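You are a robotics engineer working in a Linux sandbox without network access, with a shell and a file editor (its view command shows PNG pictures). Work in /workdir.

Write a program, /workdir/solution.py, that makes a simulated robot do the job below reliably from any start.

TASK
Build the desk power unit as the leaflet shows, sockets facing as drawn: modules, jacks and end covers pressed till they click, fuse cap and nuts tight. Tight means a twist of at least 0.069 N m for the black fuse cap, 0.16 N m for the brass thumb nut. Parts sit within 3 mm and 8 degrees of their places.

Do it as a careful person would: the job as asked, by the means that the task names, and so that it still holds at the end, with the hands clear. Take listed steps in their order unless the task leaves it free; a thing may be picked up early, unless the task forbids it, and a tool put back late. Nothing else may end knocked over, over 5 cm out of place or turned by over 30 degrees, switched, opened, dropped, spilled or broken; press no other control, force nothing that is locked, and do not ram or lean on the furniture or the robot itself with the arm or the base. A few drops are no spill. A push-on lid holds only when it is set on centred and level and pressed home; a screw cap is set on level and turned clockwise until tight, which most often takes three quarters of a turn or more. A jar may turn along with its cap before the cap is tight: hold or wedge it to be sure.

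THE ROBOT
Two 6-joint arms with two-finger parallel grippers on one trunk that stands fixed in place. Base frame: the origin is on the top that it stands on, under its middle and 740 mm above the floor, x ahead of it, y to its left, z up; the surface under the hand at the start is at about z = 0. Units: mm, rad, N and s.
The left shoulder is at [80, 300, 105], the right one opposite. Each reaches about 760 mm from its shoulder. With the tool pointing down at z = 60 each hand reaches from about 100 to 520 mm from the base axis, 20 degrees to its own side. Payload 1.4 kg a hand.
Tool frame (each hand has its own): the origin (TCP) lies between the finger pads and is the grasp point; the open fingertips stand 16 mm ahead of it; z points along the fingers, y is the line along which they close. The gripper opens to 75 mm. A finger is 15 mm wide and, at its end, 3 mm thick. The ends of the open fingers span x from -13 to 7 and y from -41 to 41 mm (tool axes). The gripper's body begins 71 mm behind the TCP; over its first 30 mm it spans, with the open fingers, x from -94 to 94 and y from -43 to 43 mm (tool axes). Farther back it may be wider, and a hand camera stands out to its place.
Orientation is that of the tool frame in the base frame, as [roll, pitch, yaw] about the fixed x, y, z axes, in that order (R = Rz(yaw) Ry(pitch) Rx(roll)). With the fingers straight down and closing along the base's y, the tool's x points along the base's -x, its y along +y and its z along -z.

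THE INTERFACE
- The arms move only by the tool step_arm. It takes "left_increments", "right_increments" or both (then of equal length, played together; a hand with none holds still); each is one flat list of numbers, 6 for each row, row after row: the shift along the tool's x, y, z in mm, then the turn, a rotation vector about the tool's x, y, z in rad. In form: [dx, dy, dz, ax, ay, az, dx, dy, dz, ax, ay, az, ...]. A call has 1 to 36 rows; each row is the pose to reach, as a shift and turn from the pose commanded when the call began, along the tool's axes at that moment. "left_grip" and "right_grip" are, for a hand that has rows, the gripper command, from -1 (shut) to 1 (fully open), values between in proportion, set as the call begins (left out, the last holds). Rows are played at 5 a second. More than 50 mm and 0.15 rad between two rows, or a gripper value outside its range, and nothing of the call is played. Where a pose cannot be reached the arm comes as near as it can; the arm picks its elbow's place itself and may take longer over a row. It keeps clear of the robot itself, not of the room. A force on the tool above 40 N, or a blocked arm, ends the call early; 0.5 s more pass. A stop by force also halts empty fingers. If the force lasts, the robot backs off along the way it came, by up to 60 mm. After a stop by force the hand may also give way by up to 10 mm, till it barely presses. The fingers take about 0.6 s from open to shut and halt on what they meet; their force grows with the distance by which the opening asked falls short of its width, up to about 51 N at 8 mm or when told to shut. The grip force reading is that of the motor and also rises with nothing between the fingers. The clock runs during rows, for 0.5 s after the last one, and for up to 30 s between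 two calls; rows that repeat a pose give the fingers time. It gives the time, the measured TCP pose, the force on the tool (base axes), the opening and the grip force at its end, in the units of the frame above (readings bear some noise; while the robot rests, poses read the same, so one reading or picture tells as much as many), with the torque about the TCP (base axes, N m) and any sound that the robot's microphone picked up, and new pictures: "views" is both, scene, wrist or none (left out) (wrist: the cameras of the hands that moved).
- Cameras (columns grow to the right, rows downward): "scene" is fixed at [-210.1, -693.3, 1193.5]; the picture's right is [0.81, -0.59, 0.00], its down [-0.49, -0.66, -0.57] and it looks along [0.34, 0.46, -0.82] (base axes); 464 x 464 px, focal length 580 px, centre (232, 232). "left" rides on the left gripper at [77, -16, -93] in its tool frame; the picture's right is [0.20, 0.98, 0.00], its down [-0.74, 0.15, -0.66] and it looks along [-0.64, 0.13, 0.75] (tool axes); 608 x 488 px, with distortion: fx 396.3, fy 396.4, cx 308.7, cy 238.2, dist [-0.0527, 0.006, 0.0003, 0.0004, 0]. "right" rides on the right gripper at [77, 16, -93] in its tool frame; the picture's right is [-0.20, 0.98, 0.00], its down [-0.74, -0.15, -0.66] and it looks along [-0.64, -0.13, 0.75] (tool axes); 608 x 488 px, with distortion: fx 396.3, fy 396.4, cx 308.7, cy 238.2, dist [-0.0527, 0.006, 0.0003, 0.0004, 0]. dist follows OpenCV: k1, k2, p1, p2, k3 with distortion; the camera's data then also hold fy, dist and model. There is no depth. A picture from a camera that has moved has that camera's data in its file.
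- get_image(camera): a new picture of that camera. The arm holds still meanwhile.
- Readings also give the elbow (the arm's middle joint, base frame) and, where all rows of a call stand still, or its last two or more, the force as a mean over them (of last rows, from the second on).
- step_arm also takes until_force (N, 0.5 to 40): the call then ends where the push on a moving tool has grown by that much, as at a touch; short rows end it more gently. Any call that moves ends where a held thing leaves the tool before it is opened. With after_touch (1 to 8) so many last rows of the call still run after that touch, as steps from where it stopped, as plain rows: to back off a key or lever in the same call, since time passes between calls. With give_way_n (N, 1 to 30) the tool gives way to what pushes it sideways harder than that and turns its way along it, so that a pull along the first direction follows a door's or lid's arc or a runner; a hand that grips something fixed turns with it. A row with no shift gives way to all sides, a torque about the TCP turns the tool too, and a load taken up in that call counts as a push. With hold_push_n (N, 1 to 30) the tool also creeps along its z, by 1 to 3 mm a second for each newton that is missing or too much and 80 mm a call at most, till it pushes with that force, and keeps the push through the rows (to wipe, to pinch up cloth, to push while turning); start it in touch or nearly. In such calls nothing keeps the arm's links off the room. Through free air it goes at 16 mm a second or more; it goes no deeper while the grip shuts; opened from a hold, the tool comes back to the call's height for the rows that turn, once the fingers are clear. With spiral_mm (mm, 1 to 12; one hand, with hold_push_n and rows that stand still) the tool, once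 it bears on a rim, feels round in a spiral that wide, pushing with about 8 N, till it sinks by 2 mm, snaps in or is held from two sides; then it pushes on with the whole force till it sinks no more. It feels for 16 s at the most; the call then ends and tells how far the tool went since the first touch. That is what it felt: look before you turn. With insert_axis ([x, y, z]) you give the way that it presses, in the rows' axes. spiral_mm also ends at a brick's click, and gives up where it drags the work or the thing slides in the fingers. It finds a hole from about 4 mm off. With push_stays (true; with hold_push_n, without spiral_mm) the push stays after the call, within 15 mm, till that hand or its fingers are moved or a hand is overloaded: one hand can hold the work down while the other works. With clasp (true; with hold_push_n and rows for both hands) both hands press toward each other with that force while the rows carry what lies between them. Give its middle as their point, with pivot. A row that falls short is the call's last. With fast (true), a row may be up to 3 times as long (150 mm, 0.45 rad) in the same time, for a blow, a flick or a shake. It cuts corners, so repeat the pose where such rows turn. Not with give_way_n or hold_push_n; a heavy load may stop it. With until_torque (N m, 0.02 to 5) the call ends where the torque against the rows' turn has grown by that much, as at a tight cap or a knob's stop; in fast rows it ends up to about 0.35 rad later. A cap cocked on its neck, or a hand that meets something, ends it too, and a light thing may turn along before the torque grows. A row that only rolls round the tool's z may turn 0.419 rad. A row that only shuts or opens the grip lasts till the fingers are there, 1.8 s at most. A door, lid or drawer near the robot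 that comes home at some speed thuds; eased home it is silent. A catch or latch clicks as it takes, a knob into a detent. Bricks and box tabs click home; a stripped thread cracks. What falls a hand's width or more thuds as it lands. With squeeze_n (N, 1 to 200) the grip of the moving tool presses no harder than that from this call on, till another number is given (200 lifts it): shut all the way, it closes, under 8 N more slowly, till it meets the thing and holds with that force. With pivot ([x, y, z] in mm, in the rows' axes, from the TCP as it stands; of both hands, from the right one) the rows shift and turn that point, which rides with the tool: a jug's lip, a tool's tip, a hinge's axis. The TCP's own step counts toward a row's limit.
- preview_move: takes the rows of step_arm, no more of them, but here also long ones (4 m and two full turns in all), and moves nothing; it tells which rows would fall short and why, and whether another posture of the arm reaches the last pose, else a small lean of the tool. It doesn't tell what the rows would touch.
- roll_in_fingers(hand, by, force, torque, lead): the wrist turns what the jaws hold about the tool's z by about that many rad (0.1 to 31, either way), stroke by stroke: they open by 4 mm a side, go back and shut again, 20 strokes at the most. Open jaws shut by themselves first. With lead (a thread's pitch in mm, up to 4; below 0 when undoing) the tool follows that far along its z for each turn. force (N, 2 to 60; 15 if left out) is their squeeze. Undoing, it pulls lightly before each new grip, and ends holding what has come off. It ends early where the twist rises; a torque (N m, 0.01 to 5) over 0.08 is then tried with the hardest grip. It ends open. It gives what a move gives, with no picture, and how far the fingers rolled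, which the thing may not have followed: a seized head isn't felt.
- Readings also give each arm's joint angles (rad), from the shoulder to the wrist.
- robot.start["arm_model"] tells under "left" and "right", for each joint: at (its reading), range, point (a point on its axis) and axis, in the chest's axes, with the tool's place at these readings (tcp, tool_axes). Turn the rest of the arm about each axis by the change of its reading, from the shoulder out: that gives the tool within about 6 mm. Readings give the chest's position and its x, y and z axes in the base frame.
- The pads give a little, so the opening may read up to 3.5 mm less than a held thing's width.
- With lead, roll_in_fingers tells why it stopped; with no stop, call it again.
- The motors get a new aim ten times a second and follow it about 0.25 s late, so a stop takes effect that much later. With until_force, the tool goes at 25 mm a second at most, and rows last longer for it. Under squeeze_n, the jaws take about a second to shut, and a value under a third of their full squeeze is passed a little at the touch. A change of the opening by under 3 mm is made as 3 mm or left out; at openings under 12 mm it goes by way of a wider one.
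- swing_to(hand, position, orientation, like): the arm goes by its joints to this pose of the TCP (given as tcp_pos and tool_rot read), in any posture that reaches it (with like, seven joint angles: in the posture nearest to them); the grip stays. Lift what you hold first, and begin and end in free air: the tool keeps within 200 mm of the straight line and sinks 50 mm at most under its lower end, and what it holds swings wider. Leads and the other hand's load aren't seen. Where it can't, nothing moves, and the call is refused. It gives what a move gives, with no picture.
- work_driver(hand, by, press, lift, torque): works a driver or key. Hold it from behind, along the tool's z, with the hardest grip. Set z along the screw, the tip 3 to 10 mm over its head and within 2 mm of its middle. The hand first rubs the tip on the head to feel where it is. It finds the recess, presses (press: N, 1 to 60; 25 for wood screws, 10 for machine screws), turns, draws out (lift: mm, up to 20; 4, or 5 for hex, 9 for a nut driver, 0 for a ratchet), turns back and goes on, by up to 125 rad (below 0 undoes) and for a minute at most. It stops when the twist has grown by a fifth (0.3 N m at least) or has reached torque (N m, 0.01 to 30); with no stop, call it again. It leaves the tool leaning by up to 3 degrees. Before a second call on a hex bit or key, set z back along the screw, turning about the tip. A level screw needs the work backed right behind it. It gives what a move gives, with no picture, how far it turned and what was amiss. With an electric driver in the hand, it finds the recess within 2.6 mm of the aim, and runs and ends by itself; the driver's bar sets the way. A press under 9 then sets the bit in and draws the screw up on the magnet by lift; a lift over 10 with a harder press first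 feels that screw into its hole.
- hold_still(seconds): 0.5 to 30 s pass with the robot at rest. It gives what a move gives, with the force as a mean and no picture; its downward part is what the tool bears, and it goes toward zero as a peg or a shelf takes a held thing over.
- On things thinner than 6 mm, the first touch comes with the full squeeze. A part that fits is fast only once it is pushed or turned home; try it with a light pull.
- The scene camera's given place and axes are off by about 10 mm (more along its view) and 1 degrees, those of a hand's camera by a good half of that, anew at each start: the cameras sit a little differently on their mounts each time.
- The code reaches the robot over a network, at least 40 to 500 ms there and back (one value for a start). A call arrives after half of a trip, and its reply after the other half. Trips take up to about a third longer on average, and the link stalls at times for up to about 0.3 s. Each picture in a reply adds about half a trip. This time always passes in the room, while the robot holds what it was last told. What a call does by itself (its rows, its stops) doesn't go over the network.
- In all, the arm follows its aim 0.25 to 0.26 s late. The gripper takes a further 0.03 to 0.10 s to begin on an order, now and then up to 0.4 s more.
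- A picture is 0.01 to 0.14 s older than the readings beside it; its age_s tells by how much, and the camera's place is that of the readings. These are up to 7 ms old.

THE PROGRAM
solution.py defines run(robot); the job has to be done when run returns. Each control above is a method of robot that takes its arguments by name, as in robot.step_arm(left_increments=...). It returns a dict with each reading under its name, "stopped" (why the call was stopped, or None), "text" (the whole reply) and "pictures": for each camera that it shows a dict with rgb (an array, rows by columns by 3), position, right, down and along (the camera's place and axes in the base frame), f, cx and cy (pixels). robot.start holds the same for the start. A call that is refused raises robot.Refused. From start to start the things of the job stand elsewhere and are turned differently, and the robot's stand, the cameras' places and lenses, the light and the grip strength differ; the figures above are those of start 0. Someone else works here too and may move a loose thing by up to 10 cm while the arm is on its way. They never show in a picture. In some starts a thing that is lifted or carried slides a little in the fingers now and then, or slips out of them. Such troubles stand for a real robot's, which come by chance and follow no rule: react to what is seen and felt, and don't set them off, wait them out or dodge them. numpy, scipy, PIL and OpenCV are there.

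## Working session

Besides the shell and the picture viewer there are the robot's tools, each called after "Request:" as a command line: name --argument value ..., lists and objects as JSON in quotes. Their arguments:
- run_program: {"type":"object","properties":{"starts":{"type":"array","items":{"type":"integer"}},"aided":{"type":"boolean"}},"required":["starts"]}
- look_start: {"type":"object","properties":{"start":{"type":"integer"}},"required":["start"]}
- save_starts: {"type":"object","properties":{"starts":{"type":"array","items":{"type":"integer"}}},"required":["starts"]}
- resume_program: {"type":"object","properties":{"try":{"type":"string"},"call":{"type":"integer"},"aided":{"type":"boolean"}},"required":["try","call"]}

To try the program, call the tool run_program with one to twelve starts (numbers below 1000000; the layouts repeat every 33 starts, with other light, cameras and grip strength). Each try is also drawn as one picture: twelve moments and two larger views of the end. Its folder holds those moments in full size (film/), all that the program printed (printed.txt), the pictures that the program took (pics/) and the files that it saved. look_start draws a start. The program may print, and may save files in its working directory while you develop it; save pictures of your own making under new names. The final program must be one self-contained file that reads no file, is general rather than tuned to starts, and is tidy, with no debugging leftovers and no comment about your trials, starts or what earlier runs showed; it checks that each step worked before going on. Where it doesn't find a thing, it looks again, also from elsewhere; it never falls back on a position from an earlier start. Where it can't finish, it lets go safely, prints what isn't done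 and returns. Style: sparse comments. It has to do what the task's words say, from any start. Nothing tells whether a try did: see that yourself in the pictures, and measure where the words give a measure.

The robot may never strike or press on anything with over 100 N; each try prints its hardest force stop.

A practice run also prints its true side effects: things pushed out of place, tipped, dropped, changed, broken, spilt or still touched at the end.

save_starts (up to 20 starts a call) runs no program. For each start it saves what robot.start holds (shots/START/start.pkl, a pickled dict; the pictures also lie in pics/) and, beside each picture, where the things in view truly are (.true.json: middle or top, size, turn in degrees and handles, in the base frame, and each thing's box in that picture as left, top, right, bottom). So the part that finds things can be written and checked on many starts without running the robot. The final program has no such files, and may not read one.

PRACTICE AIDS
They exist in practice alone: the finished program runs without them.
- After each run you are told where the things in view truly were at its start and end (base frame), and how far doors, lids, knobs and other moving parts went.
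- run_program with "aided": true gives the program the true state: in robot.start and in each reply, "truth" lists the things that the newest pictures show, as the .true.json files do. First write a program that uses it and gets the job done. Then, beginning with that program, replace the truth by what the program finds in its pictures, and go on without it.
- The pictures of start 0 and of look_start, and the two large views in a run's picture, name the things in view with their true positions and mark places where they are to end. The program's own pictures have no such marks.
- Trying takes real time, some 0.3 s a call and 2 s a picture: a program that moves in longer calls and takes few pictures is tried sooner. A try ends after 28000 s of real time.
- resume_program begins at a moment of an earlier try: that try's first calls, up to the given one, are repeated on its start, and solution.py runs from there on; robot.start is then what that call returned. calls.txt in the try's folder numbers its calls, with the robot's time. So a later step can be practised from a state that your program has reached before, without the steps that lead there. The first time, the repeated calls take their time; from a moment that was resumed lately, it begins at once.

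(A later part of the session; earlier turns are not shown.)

```bash
cd /workdir && cat src/35_colour.py src/40_arm.py src/50_calib.py src/55_find.py
```

```text
# ---------------------------------------------------------------- colours

HIDDEN, BARE, SHADE, DARK, DULL, LIGHT = range(6)
HUES = dict(red=15, orange=39, yellow=80, green=180, blue=250, purple=320)
CHROMA = np.array([[-0.5, 1, -0.5], [1, 0, -1]], np.float32)


def misfits():
    """How badly each paint goes with each label of a pixel."""
    names = ['hidden', 'top', 'shade', 'dark', 'dull', 'light', *HUES]
    cost = np.array([[float(name not in (paint, 'hidden')) for name in names] for paint in PAINTS])
    for paints, row in (('finger black', (0, 0.35, 0.7)), ('hole', (0, 0.6, 0.9)), ('white', (0.8, 0.25, 0)),
                        ('grey', (0.3, 0, 0.3)), ('metal', (0.2, 0, 0)), ('slate', (0, 0, 0.5))):
        cost[[PAINTS.index(paint) for paint in paints.split()], DARK:LIGHT + 1] = row
    for paints, row in ('orange wood', (0, 0.4)), ('yellow brass', (0.4, 0)):
        cost[[PAINTS.index(paint) for paint in paints.split()], LIGHT + 2:LIGHT + 4] = row
    cost[[PAINTS.index(paint) for paint in 'top black hole slate grey metal'.split()], SHADE] = 0
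    return cost


MISFIT = misfits()


def chroma(rgb):
    return cv2.transform(cv2.log(cv2.GaussianBlur(np.float32(rgb), (0, 0), 0.9) + 8), CHROMA)


def spread_from(values, mask, width):
    """A smooth field through the values under the mask."""
    small = cv2.resize(np.float32(np.dstack([values * mask, mask])), None, fx=1 / 8, fy=1 / 8,
                       interpolation=cv2.INTER_AREA)
    small = cv2.GaussianBlur(small, (0, 0), width / 8) + 0.01 * small.mean((0, 1))
    return cv2.resize(small[..., 0] / (small[..., 1] + 1e-9), mask.shape[::-1])


def top_tone(views):
    """The top's own greenness and warmth in one camera."""
    samples = np.vstack([chroma(view.rgb)[:300:6, ::6].reshape(-1, 2) for view in views])
    tone = np.array([np.quantile(samples[:, 0], 0.85), np.median(samples[:, 1])])
    for _ in range(5):
        tone = np.median(samples[np.abs(samples[:, 0] - tone[0]) < 0.03], 0)
    return np.float32(tone)


def label(view, tone):
    """Sorts the pixels of a view by colour. Shadows keep the top's tone, and glare changes it only gradually."""
    green, warm = cv2.split(chroma(view.rgb) - tone)
    hidden = view.cover([(shape, view.pose @ at) for shape, at in view.hand], 4)
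    hidden[:2] = hidden[-2:] = hidden[:, :2] = hidden[:, -2:] = True
    plain = (np.abs(warm) < 0.2) & (green < 0.12) & ~hidden
    bare = plain & (green > -0.04)
    value = np.float32(view.rgb[..., 1])
    level = spread_from(value, bare, 30)
    for _ in range(2):
        bare = plain & (green > np.minimum(spread_from(green, bare, 20), 0) * (value > 0.8 * level) - 0.04)
    rgb = np.float32(view.rgb) * np.exp(np.linalg.pinv(CHROMA) @ np.float32((0.09, -0.08) - tone))
    hue, saturation, peak = cv2.split(cv2.cvtColor(rgb, cv2.COLOR_RGB2HSV))
    labels = np.where(saturation * peak > 0.25 * peak + 5, LIGHT + 1 + np.digitize(hue, list(HUES.values())) % len(HUES),
                      DARK + (value > 0.55 * level) * 1 + (value > 1.1 * level))
    labels = np.where(cv2.medianBlur(np.uint8(bare), 3), BARE + (value < 0.75 * level) + (value < 0.47 * level), labels)
    labels[hidden] = HIDDEN
    view.labels = np.uint8(labels)


class Blob:
    """A patch of one view that is not the bare top."""
    AROUND = spins(16)[:, :2, 0]

    def __init__(self, view, pixels, rim):
        self.view, self.middle = view, pixels.mean(0)
        self.alone = np.isin(rim, (BARE, SHADE)).mean()
        self.shares = np.bincount(view.label_at(pixels), minlength=MISFIT.shape[1]) / len(pixels)
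        self.extent = (pixels @ self.AROUND.T).max(0)
        self.pixels = pixels[::len(pixels) // 60 + 1]
        ray = view.rays(self.middle)
        self.steep, self.range = -ray[2], norm(view.on_level(self.middle, 12) - view.eye)
        self.size = np.sqrt(len(pixels) * (ray @ view.pose[:3, 2]) ** 3) * self.range / view.focal[0]
        self.height = np.clip(self.size / 3.2, 7, 20)
        self.merit = self.alone ** 3 * np.sqrt(max(self.steep, 0)) / self.range

    @property
    def spot(self):
        return self.view.on_level(self.middle, self.height)

    def guesses(self, kind):
        """Poses in which a thing of this kind has about the blob's outline, each with its misfit in mm."""
        if self.shares @ MISFIT[np.unique(kind.shape.paints)].min(0) > 0.55:
            return []
        found, yaws = [], spins(48)
        for number, rest in enumerate(kind.rests):
            twins = len(kind.twins) if abs(rest[2, 2]) > 0.9 else 1
            spot = self.view.on_level(self.middle, apply(rest, kind.shape.centre)[2])
            poses = shift(*spot[:2]) @ yaws[:len(yaws) // twins] @ rest
            points = kind.shape.points @ poses[:, :3, :3].transpose(0, 2, 1) + poses[:, None, :3, 3]
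            miss = self.extent - (self.view.project(points) @ self.AROUND.T).max(1)
            slope = self.AROUND @ (self.view.project(spot + np.eye(3)[:2]) - self.view.project(spot)).T
            step = miss @ np.linalg.pinv(slope).T
            misfit = np.sqrt(((miss - step @ slope.T) ** 2).mean(1)) * self.range / self.view.focal[0]
            for k in np.flatnonzero((misfit <= np.roll(misfit, 1)) & (misfit <= np.roll(misfit, -1))):
                found.append((misfit[k], Body(kind, shift(*step[k]) @ poses[k])))
        return found


def blobs(view, labels, by_colour=False):
    masks = [labels > SHADE]
    if by_colour:
        masks += [labels == DARK, (labels > SHADE) & (labels <= LIGHT)] + [labels == LIGHT + 1 + k for k in range(len(HUES))]
    found = []
    for mask in masks:
        _, numbers, boxes, _ = cv2.connectedComponentsWithStats(cv2.morphologyEx(np.uint8(mask), cv2.MORPH_OPEN, disc(1)))
        for number, (x, y, w, h, area) in enumerate(boxes[1:], 1):
            if area > 60:
                x0, y0 = max(x - 5, 0), max(y - 5, 0)
                window = np.s_[y0:y + h + 5, x0:x + w + 5]
                own = np.uint8(numbers[window] == number)
                rim = labels[window][cv2.dilate(own, disc(5)) > cv2.dilate(own, disc(3))]
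                blob = Blob(view, np.argwhere(own)[:, ::-1] + (x0, y0), np.r_[rim, HIDDEN])
                if 10 < blob.size < 100 and blob.steep > 0.4 and blob.range < 750 and blob.alone > 0.25 and all(
                        np.abs(blob.extent - other.extent).max() > 2.5 for other in found):
                    found.append(blob)
    return found


# ---------------------------------------------------------------- arms

JOINT_AXES = (2, 1, 1, 1, 0, 2)
MASSES = ((1, (0, 0, 132), 1.2), (2, (0, 0, 126), 1.), (3, (0, 0, 0), .45), (4, (0, 0, 0), .45), (5, (0, 0, -76), .7))
OFFSET_SPREAD = np.array([0.6, 0.8, 0.8, 3, 2.5, 3.5]) * DEG
SAG_SPREAD = np.array([0.08, 0.15, 0.5, 0.8]) * DEG
SLACK = np.array([0.7, 0.7, 0.7, 0.004, 0.004, 0.004])
OPEN, TIP, SPARE, FOOT = 75., 15., 6., (40, 101, 53)


def hand_spheres():
    """Spheres that cover the right hand: centre, radius and the side to which they move as the fingers open."""
    rows = []
    for s, z in itertools.product(BOTH, (TIP, 10, 4, -4, -13, -24, -36, -49, -62)):
        back, thick = np.interp(z, (-49, TIP), (-94, -11)), np.interp(z, (-46, -13, 16), (21, 6.5, 3))
        rows += [(x, s * y, z, 0.03 * (TIP - z), s)
                 for x in np.linspace(back, 7, int((22 - back) / 11)) for y in (0, thick + SPARE)]
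    rows += [(x, y, -84, 18, 0) for x in range(-80, 1, 20) for y in (-24, 0, 24)]
    rows += [(-88, y, -56, 8, 0) for y in range(-45, 46, 15)] + [(-44, 0, z, 43, 0) for z in (-125, -165)]
    camera = [(25, 8, -115, 15), (55, 12, -115, 13), (73, 16, -107, 18), (89, 19, -113, 14), (88, 20, -81, 8), (71, 22, -61, 5)]
    return np.array(rows + [(*row, 0) for row in camera])


SPHERES = hand_spheres()


def joint_twists(frames):
    return np.array([adjoint(inv(frames[6]) @ F)[:, 3 + a] for F, a in zip(frames, JOINT_AXES)]).T


def camera_pose(picture):
    axes = np.array([picture['right'], picture['down'], picture['along']], float).T
    return pose(Rotation.from_matrix(axes).as_matrix(), picture['position'])


def paced(poses, stride=42.):
    """Rows along a closely sampled way, easing in and out."""
    poses = np.asarray(poses)
    turns = Rotation.from_matrix(poses[:, :3, :3])
    cost = np.maximum(norm(np.diff(poses[:, :3, 3], axis=0)) / stride, (turns[:-1].inv() * turns[1:]).magnitude() / 0.14)
    clock = np.r_[0, np.cumsum(cost + 1e-9)]
    n = int(clock[-1] + 2.3)
    speed = np.minimum(np.minimum(0.5 * np.arange(1, n + 1), 0.35 * np.arange(n, 0, -1)), 1)
    speed = np.r_[speed[:n // 2], [1] * int(speed.sum() < clock[-1]), speed[n // 2:]]
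    where = np.interp(np.cumsum(speed) / speed.sum() * clock[-1], clock, np.arange(len(poses)))
    index = np.minimum(where.astype(int), len(poses) - 2)
    return [between(poses[i], poses[i + 1], w - i) for i, w in zip(index, where)]


class Rig:
    """The robot's arms, its newest reply and the number of clicks that it has heard."""

    def __init__(self, robot):
        self.robot, self.reply, self.clicks = robot, robot.start, 0
        self.arms = [Arm(self, side) for side in BASES]

    def step(self, rows, gap=None, **options):
        """Plays each arm's rows, which are poses as the motors read them. Returns why it stopped early, if it did."""
        for arm, poses in rows.items():
            options[arm.side + '_increments'] = np.concatenate([to_twist(inv(arm.command) @ M) for M in poses]).tolist()
            if gap is not None:
                options[arm.side + '_grip'] = float(np.clip(2 * gap / OPEN - 1, -1, 1))
        try:
            self.reply = self.robot.step_arm(**options)
        except self.robot.Refused as refusal:
            raise Failed(f'a move was refused: {refusal}') from None
        self.clicks += bool(re.search('heard:.*(snap|click)', self.reply['text']))
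        for arm, poses in rows.items():
            arm.command = arm.read if re.search('commanded pose (is )?now|out of reach', self.reply['text']) else poses[-1]
            if 'out of reach' in self.reply['text'] and apart(arm.read, poses[-1], 100) > 8:
                return f'the {arm.side} hand fell short'
        return self.reply['stopped']


class Arm:
    """One arm, and what is known of how its hand differs from the readings."""

    def __init__(self, rig, side):
        self.rig, self.side = rig, side
        self.command = self.read
        self.mount = inv(self.read) @ camera_pose(rig.reply['pictures'][side])
        self.errors, self.slack = Unknown(21), np.zeros(6)
        self.rest = pose(DOWN, BASES[side] + (200, 0, 15))
        self.held = self.hold = self.tone = self.blind = None
        self.bumps, mirror = [], -np.sign(BASES[side][1])
        self.hand = SPHERES * (1, mirror, 1, 1, mirror)
        ahead = links(side, inverse(side, pose(DOWN, BASES[side] + (340, 0, 25)))[0])
        self.base_play = np.c_[-DOWN @ joint_twists(ahead)[:3] * OFFSET_SPREAD, 2.5 * np.eye(3)]

    def reading(self, name):
        return np.array(self.rig.reply[f'{self.side}_{name}'], float)

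    @property
    def read(self):
        return pose(Rotation.from_euler('xyz', self.reading('tool_rot')).as_matrix(), self.reading('tcp_pos'))

    @property
    def joints(self):
        return inverse(self.side, self.read)[0]

    @property
    def gap(self):
        return float(self.reading('finger_gap'))

    @property
    def tool(self):
        return self.truly(self.read)

    @property
    def parked(self):
        return norm((self.tool - self.rest)[:3, 3]) < 30

    def trim(self, share=0.5):
        """Lets the next move make up for that share of the way by which the hand rests off its command."""
        self.command = between(self.command, self.read, share)

    def play(self, read):
        """How the hand moves with each error: joint offsets, the foot's shift and lean, sag, and the tool's seat."""
        frames = links(self.side, inverse(self.side, read)[0])
        J, foot = joint_twists(frames), adjoint(inv(read) @ shift(*BASES[self.side]))
        load = [sum(0.00981 * mass * np.cross(UP, apply(frames[k], at) - frames[j][:3, 3]) @ frames[j][:3, JOINT_AXES[j]]
                    for k, at, mass in MASSES if k >= j) for j in range(1, 5)]
        play = np.c_[J * OFFSET_SPREAD, np.zeros((6, 3)), foot[:, 3:5] * 0.4 * DEG, J[:, 1:5] * load * SAG_SPREAD,
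                     np.diag([1.5, 1.5, 2, 0.009, 0.009, 0.009])]
        play[:, :9] += foot[:, :3] @ self.base_play
        return play

    def tools(self, q):
        """Quickly, for many joint readings: about where the tool truly is."""
        true = forward(self.side, q + self.errors.value[:6] * OFFSET_SPREAD)
        return shift(*self.base_play @ self.errors.value[:9]) @ true

    def solve(self, tools):
        """Quickly, for many true poses: the joint readings and their room to the limits."""
        q, margin = inverse(self.side, shift(*-self.base_play @ self.errors.value[:9]) @ tools)
        q = q - self.errors.value[:6] * OFFSET_SPREAD
        return q, np.minimum(margin + 0.02, np.minimum(q - LIMITS[0], LIMITS[1] - q).min(-1))

    def truly(self, read):
        rest = self.play(read)[:, 9:] @ self.errors.value[9:] + self.slack
        return self.tools(inverse(self.side, read)[0]) @ from_twist(rest)

    def aim(self, tool):
        """The reading at which the tool truly has this pose."""
        read = forward(self.side, self.solve(tool)[0])
        for _ in range(2):
            read = read @ inv(self.truly(read)) @ tool
        return read

    def raised(self, tool, height):
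        """The pose that much higher, away from the shoulder, and leaning outward as far as the arm's reach demands."""
        out = (tool[:3, 3] - BASES[self.side]) * (1, 1, 0)
        spot = tool[:3, 3] + UP * max(height, 0) + unit(out) * max(min(height - 20, 170 - norm(out)), 0)
        leans = Rotation.from_rotvec(np.outer(np.arange(0, 50, 2) * DEG, np.cross(unit(out), UP))).as_matrix()
        tools = np.array([pose(lean @ tool[:3, :3], spot) for lean in leans])
        return tools[np.argmax(np.minimum(self.solve(tools)[1], 0.02))]

    def hand_at(self, tools, width):
        centres = self.hand[:, :3] @ tools[:, :3, :3].transpose(0, 2, 1) + tools[:, None, :3, 3]
        return centres + self.hand[:, 4:] * (tools[:, :3, 1] * np.reshape(width, (-1, 1)) / 2)[:, None]

    def leeway(self, q, width):
        """How much nearer to its own foot and shoulder the robot would let the hand come."""
        points = self.hand_at(forward(self.side, q), width) - BASES[self.side]
        foot = np.abs(points + BASES[self.side] * UP) - FOOT
        shoulder = norm(points - SHOULDER * np.c_[np.cos(q[:, 0]), np.sin(q[:, 0]), np.zeros(len(q))][:, None]) - 48
        return (np.minimum(outside(foot), shoulder) - self.hand[:, 3]).min(1)

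    def spheres(self, q, width):
        """Centres and radii of spheres over the hand and the links, for many joint readings."""
        out = np.c_[np.cos(q[:, 0]), np.sin(q[:, 0]), np.zeros(len(q))][:, None]
        upper, fore, wrist, motor = (out * np.sin(a)[:, None, None] + UP * np.cos(a)[:, None, None]
                                     for a in np.cumsum([q[:, 1], q[:, 2] - BEND, q[:, 3] + BEND, 0 * q[:, 0] - np.pi / 2], 0))
        arm = (BASES[self.side] + SHOULDER * out + UPPER_ARM * upper * np.c_[[0.5, 0.75, 1, 1, 1, 1, 1, 1]]
               + FOREARM * fore * np.c_[[0, 0, 0, 0.25, 0.5, 0.75, 1, 1]])
        arm[:, -1:] += WRIST * wrist + 67 * motor
        return np.concatenate([self.hand_at(self.tools(q), width), arm], 1), np.r_[SPHERES[:, 3], [48] * 7, 44]

    def anchor(self, view, slack, learn=False):
        """Sets a view where the readings say, free to give by `slack` and, to learn, with the arm's errors."""
        carry = adjoint(inv(self.mount))
        view.place(self.truly(view.read) @ self.mount)
        if learn:
            play = carry @ self.play(view.read)
            view.place(view.pose @ inv(from_twist(play @ self.errors.value)))
            view.free(play, self.errors)
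        view.free(carry * slack)

    def view(self):
        """The newest picture of this hand's camera."""
        tool = self.tool
        view = View(self.rig.reply['pictures'][self.side], tool @ self.mount)
        view.arm, view.read = self, self.read
        things = [(FINGERS[s].shape, tool @ shift(y=s * self.gap / 2)) for s in BOTH] + [(PALM, tool)]
        things += [pair for arm in self.rig.arms for pair in zip(LINKS, links(arm.side, arm.joints))]
        things += [(HAND, arm.read) for arm in self.rig.arms if arm is not self] + [(STAND.shape, np.eye(4))]
        view.hand = [(shape, inv(view.pose) @ at) for shape, at in things]
        return view


# ---------------------------------------------------------------- calibration

def seat_camera(arm, shots, views):
    """Finds how the camera sits on the hand from pictures of the fingers; shots are pairs of picture and opening."""
    def attempt(start):
        seat.value = np.r_[start, 0, 0, 0]
        for view, _ in scenes:
            view.update()
        for reach in 36, 18, 9, 4:
            traces = [Trace(view, body, pair, spacing=9.) for view, pair in scenes for body in pair]
            for t in traces:
                t.keep(t.contrast.any(1) & (t.points[:, 2] > -38))
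                t.search(reach)
            refine(traces, np.geomspace(reach / 2, max(reach / 7, 0.7), 5))
        return np.mean([t.support() for t in traces]), inv(tool) @ scenes[0][0].pose

    seat, tool = Unknown(6), pose(DOWN, (0, 0, 300))
    scenes = [(View(picture, tool @ arm.mount), [Body(FINGERS[s], tool @ shift(y=s * gap / 2)) for s in BOTH])
              for picture, gap in shots]
    for view, _ in scenes:
        view.free(np.diag([3.3, 3.3, 7.3, 0.008, 0.008, 0.008]), seat)
    tries = []
    for start in [(0, 0, 0), *np.eye(3)[::-1] * 1.5, *np.eye(3)[::-1] * -1.5]:
        tries.append(attempt(start))
        if tries[-1][0] > 0.85:
            break
    mount = max(tries, key=lambda pair: pair[0])[1]
    for view in views:
        view.hand = [(shape, inv(mount) @ arm.mount @ at) for shape, at in view.hand]
    arm.mount = mount


def match_blobs(views):
    """A first calibration: turns the views till like blobs fall on the same spots of the top."""
    found = [b for view in views for b in blobs(view, view.labels) if b.alone > 0.9 and b.size > 16]
    unknowns = list(dict.fromkeys(view.terms[0][0] for view in views))
    pairs = [(i, j) for (i, a), (j, b) in itertools.combinations(enumerate(found), 2)
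             if a.view is not b.view and 0.7 < a.size / b.size < 1.4
             and np.abs(a.shares - b.shares)[LIGHT + 1:].sum() < 0.5 and norm(a.spot - b.spot) < 90]
    if len(pairs) < 4:
        return
    one, other = np.array(pairs).T
    size = len(unknowns[0].value)
    for blur in np.geomspace(30, 3, 10):
        spots, J = np.array([b.spot for b in found]), np.zeros((len(found), 3, size * len(unknowns)))
        for b, spot, slope in zip(found, spots, J):
            (unknown, play), ray = b.view.terms[0], spot - b.view.eye
            first = size * unknowns.index(unknown)
            slope[:, first:first + size] = (np.eye(3) - np.outer(ray, UP) / ray[2]) @ (
                adjoint(shift(*-spot) @ b.view.pose) @ play)[:3]
        miss, J = (spots[one] - spots[other])[:, :2], (J[one] - J[other])[:, :2]
        weighted = J * (0.3 / blur ** 2 / (1 + (norm(miss) / blur / 1.5) ** 2) ** 2)[:, None, None]
        values = np.concatenate([u.value for u in unknowns])
        values -= np.linalg.solve(np.eye(len(values)) + np.tensordot(weighted, J, ([0, 1], [0, 1])),
                                  values + np.tensordot(miss, weighted))
        for u, value in zip(unknowns, values.reshape(-1, size)):
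            u.value = value
        for view in views:
            view.update()


# ---------------------------------------------------------------- finding things

CELL, CORNER, CELLS = 2., np.array([-260., -900.]), (560, 900)
ON_TOP = np.array([1., 1, 0, 0, 0, 0.03])


def cells(points):
    return (points[..., :2] - CORNER) / CELL


def fill(image, points, value):
    cv2.fillConvexPoly(image, cv2.convexHull(np.int32(points[:, 1::-1] * 16 + 0.5)), value, shift=4)


def overhead(view, labels, z):
    """The labels of a view laid onto the map at a height."""
    K = np.array([[view.focal[0], 0, view.middle[0]], [0, view.focal[1], view.middle[1]], [0, 0, 1]])
    H = K @ inv(view.pose)[:3] @ np.array([[0, CELL, CORNER[0]], [CELL, 0, CORNER[1]], [0, 0, z], [0, 0, 1]])
    steep = view.rays(grid(*[np.arange(4, n, 8) for n in view.size]))[..., 2].T < -0.45
    labels = labels * cv2.resize(np.uint8(steep), labels.shape[::-1])
    return cv2.warpPerspective(labels, H, CELLS[::-1], flags=cv2.INTER_NEAREST | cv2.WARP_INVERSE_MAP)


def unexplained(view, bodies, margin=2):
    return view.labels * ~(view.cover([(b.shape, b.pose) for b in bodies], margin) & (view.labels > SHADE))


def find_long(kind, views, bodies):
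    """Slides and turns the footprint of the housing or the frame over what the views show."""
    maps = np.array([overhead(view, unexplained(view, bodies), 8) for view in views])
    field = np.float32(((maps > SHADE).sum(0) - np.isin(maps, (BARE, SHADE)).sum(0)) / ((maps > HIDDEN).sum(0) + 0.3))
    field = cv2.resize(field, None, fx=0.5, fy=0.5, interpolation=cv2.INTER_AREA)
    found = []
    for yaw in np.arange(-180, 0, 1.5) * DEG:
        inside = np.zeros((131, 131), np.uint8)
        for solid in kind.shape.solids:
            fill(inside, apply(turn(z=yaw), solid) / (2 * CELL) + 65, 1)
        ring = cv2.dilate(inside, disc(3)) - cv2.dilate(inside, disc(1))
        _, score, _, at = cv2.minMaxLoc(cv2.filter2D(field, -1, np.float32(inside / inside.sum() - ring / ring.sum())))
        found.append((score, shift(*CORNER + (np.array(at[::-1]) * 2 + 0.5) * CELL) @ turn(z=yaw)))
    score, at = max(found, key=lambda pair: pair[0])
    return Body(kind, at) if score > 0.7 else None


def agreement(view, body, scene):
    """By how many pixels the colours go better with the body than without it, and how many it shows."""
    outline = view.project(apply(body.pose, body.shape.points))
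    low, high = np.clip(outline.min(0), 0, view.size), np.clip(outline.max(0), 0, view.size)
    step = max(np.sqrt(np.prod(high - low) / 900), 1)
    pixels = grid(np.arange(low[0], high[0], step), np.arange(low[1], high[1], step)).reshape(-1, 2)
    _, _, paint, owner = view.cast(pixels, [body] + [b for b in scene if b is not body])
    labels = view.label_at(pixels)
    own = (owner == 0) & (MISFIT[0, labels] + MISFIT[paint, labels] > 0)
    return np.array([(MISFIT[0, labels] - MISFIT[paint, labels])[own].sum(), own.sum()]) * step ** 2


def near(bodies, spot, reach):
    return [b for b in bodies if norm(b.centre - spot) < b.shape.radius + reach]


def compare(guesses, views, scene, reaches=(6, 3)):
    """Fits rival guesses at one thing. Returns those that hold, each after its score."""
    rows = []
    for body in guesses:
        body.loosen(4 * ON_TOP)
        traces = fit([(view, body) for view in views], scene, reaches)
        rows.append([sum(t.support() * t.weight.sum() for t in traces), sum(t.weight.sum() for t in traces),
                     *sum(agreement(view, body, scene) for view in views)])
    found, sought, gain, area = np.array(rows).T + 1e-6
    scores = (found - 0.55 * sought) / sought.max() + gain / area.max() - [0.15 * (b.pose[2, 2] < -0.9) for b in guesses]
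    shiny = np.array([body.kind is FUSE for body in guesses])
    coloured = (gain > np.where(found > 0.8 * sought, 0, 0.5) * area) & (area > 40)
    good = (found > (0.55 + 0.1 * shiny) * sought) & (shiny | coloured)
    return [(scores[i], guesses[i]) for i in np.flatnonzero(good)]


def orient(view, body, scene):
    """Turns a cap or cover end for end if its dark opening shows on the other face than believed."""
    hx, hy, _ = body.shape.marks[0][1].max(0)
    rim = 0.6 * hx + 0.4 * body.shape.high[0] - 0.3 * body.kind.round
    for z, sign in (0, 1), (body.shape.high[2], -1):
        points = apply(body.pose, grid((-rim, -hx / 3, hx / 3, rim), np.linspace(-1, 1, 9) * (hy - hx + 1), [z])[:, :, 0])
        pixels = view.project(points)
        distance = view.cast(pixels.reshape(-1, 2), [body] + scene)[0].reshape(4, -1)
        shown = ((np.abs(distance - norm(points - view.eye)) < 0.5) & view.shows(pixels)).all(0)
        width = abs(np.linalg.det([unit(pixels[0, -1] - pixels[0, 0]), pixels[3, 4] - pixels[0, 4]]))
        if shown.sum() > 2 and width > 6:
            levels = view.sample(pixels)[:, shown].mean((1, 2))
            body.certainty += sign * width ** 2 * np.sign(0.7 * levels[[0, 3]].min() - levels[1:3].mean())
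    if body.certainty < 0:
        body.place(body.pose @ shift(z=body.shape.high[2]) @ turn(y=np.pi))
    body.certainty = min(abs(body.certainty), 400)


def likely(blob, kinds):
    guesses = sorted((guess for kind in kinds for guess in blob.guesses(kind)), key=lambda pair: pair[0])
    return [body for misfit, body in guesses[:20] if misfit < min(1.5 * guesses[0][0] + 0.8, 6)]


def surplus(guess, bodies):
    """What speaks against a guess because all of its kind are known already."""
    return 0.2 * (sum(body.kind is guess.kind for body in bodies) >= guess.kind.count)


def discover(fresh, views, bodies, kinds, allowed, most=3):
    """New bodies for the blobs that the known ones leave unexplained in the fresh views, each judged in `most` views."""
    new, tried = [], []
    for by_colour, alone in (False, 0.85), (True, 0.6), (True, 0.25):
        found = [b for view in fresh for b in blobs(view, unexplained(view, bodies + new), by_colour)]
        for blob in sorted((b for b in found if b.alone > alone and allowed(b.spot)), key=lambda b: -b.merit):
            spot, scene = blob.spot, near(bodies + new, blob.spot, 120)
            if np.mean(blob.view.cast(blob.pixels, scene)[3] >= 0) > 0.3 or sum(norm(t - spot) < 25 for t in tried) > 2:
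                continue
            labels = {v: v.label_at(v.project(spot)) for v in views if v is not blob.view and norm(v.eye - spot) < 700}
            others = sorted((v for v in labels if labels[v] > SHADE), key=lambda v: norm(v.eye - spot))
            guesses = likely(blob, kinds) if list(labels.values()).count(BARE) <= len(others) + 1 else []
            if guesses:
                tried.append(spot)
                rivals = compare(guesses, [blob.view] + others[:most - 1], scene)
                for score, body in sorted(rivals, key=lambda pair: surplus(pair[1], bodies + new) - pair[0]):
                    if not any(overlap(body, other) for other in scene):
                        body.merit, body.score = blob.merit, score
                        new.append(body)
                        break
    return new


def overlap(body, other):
    inner = body.shape.centre + np.array([0, 0.4, 0.75])[:, None, None] * (body.shape.points - body.shape.centre)
    depth = apply(inv(other.pose) @ body.pose, inner.reshape(-1, 3)) @ other.shape.normals.T - other.shape.offsets
    return bool((np.maximum.reduceat(depth, other.shape.starts, 1) < 0).any())


def support(traces):
    return sum(t.support() * t.weight.sum() for t in traces) / (sum(t.weight.sum() for t in traces) + 1e-6)


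def in_sight(view, bodies, reach):
    return [b for b in near(bodies, view.eye, reach) if view.shows(view.project(apply(b.pose, b.shape.points))).any()]


def fit_best(view, body, scene, starts, spread, reaches):
    """Fits a body from each of these poses, and leaves it where it fits best."""
    tries = []
    for start in starts:
        body.place(start)
        body.loosen(spread)
        tries.append((support(fit([(view, body)], scene, reaches)), body.pose))
    body.score, at = max(tries, key=lambda pair: pair[0])
    body.place(at)


def fit_group(group, rough, views, others):
    """Fits bodies that are joined to the first of them, from several places near a rough pose. Returns the support."""
    offsets, tries = [inv(group[0].pose) @ body.pose for body in group], []
    for x, y in itertools.product(range(-42, 43, 14), (-10, 10)):
        drift = Unknown(6)
        for body, offset in zip(group, offsets):
            body.place(rough @ shift(x, y) @ offset)
            body.free(adjoint(inv(offset)) * 8 * ON_TOP, drift)
        for view in views:
            view.place(view.home)
            view.free(adjoint(inv(view.arm.mount)) * SLACK)
        traces = fit([(view, body) for view in views for body in in_sight(view, group, 500)], group + others, (16, 8, 3))
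        tries.append((support(traces), group[0].pose))
    score, at = max(tries, key=lambda pair: pair[0])
    for body, offset in zip(group, offsets):
        body.place(at @ offset)
    return score


def calibrate(views, bodies, reaches):
    """Fits the arms' errors and all bodies to all views at once."""
    for view in views:
        view.arm.slack = np.zeros(6)
        view.arm.anchor(view, SLACK, learn=True)
    for body in bodies:
        body.loosen(8 * ON_TOP)
    traces = fit([(view, body) for view in views for body in in_sight(view, bodies, 560)], bodies, reaches)
    for node in views + bodies:
        node.place(node.pose)
    return traces
```

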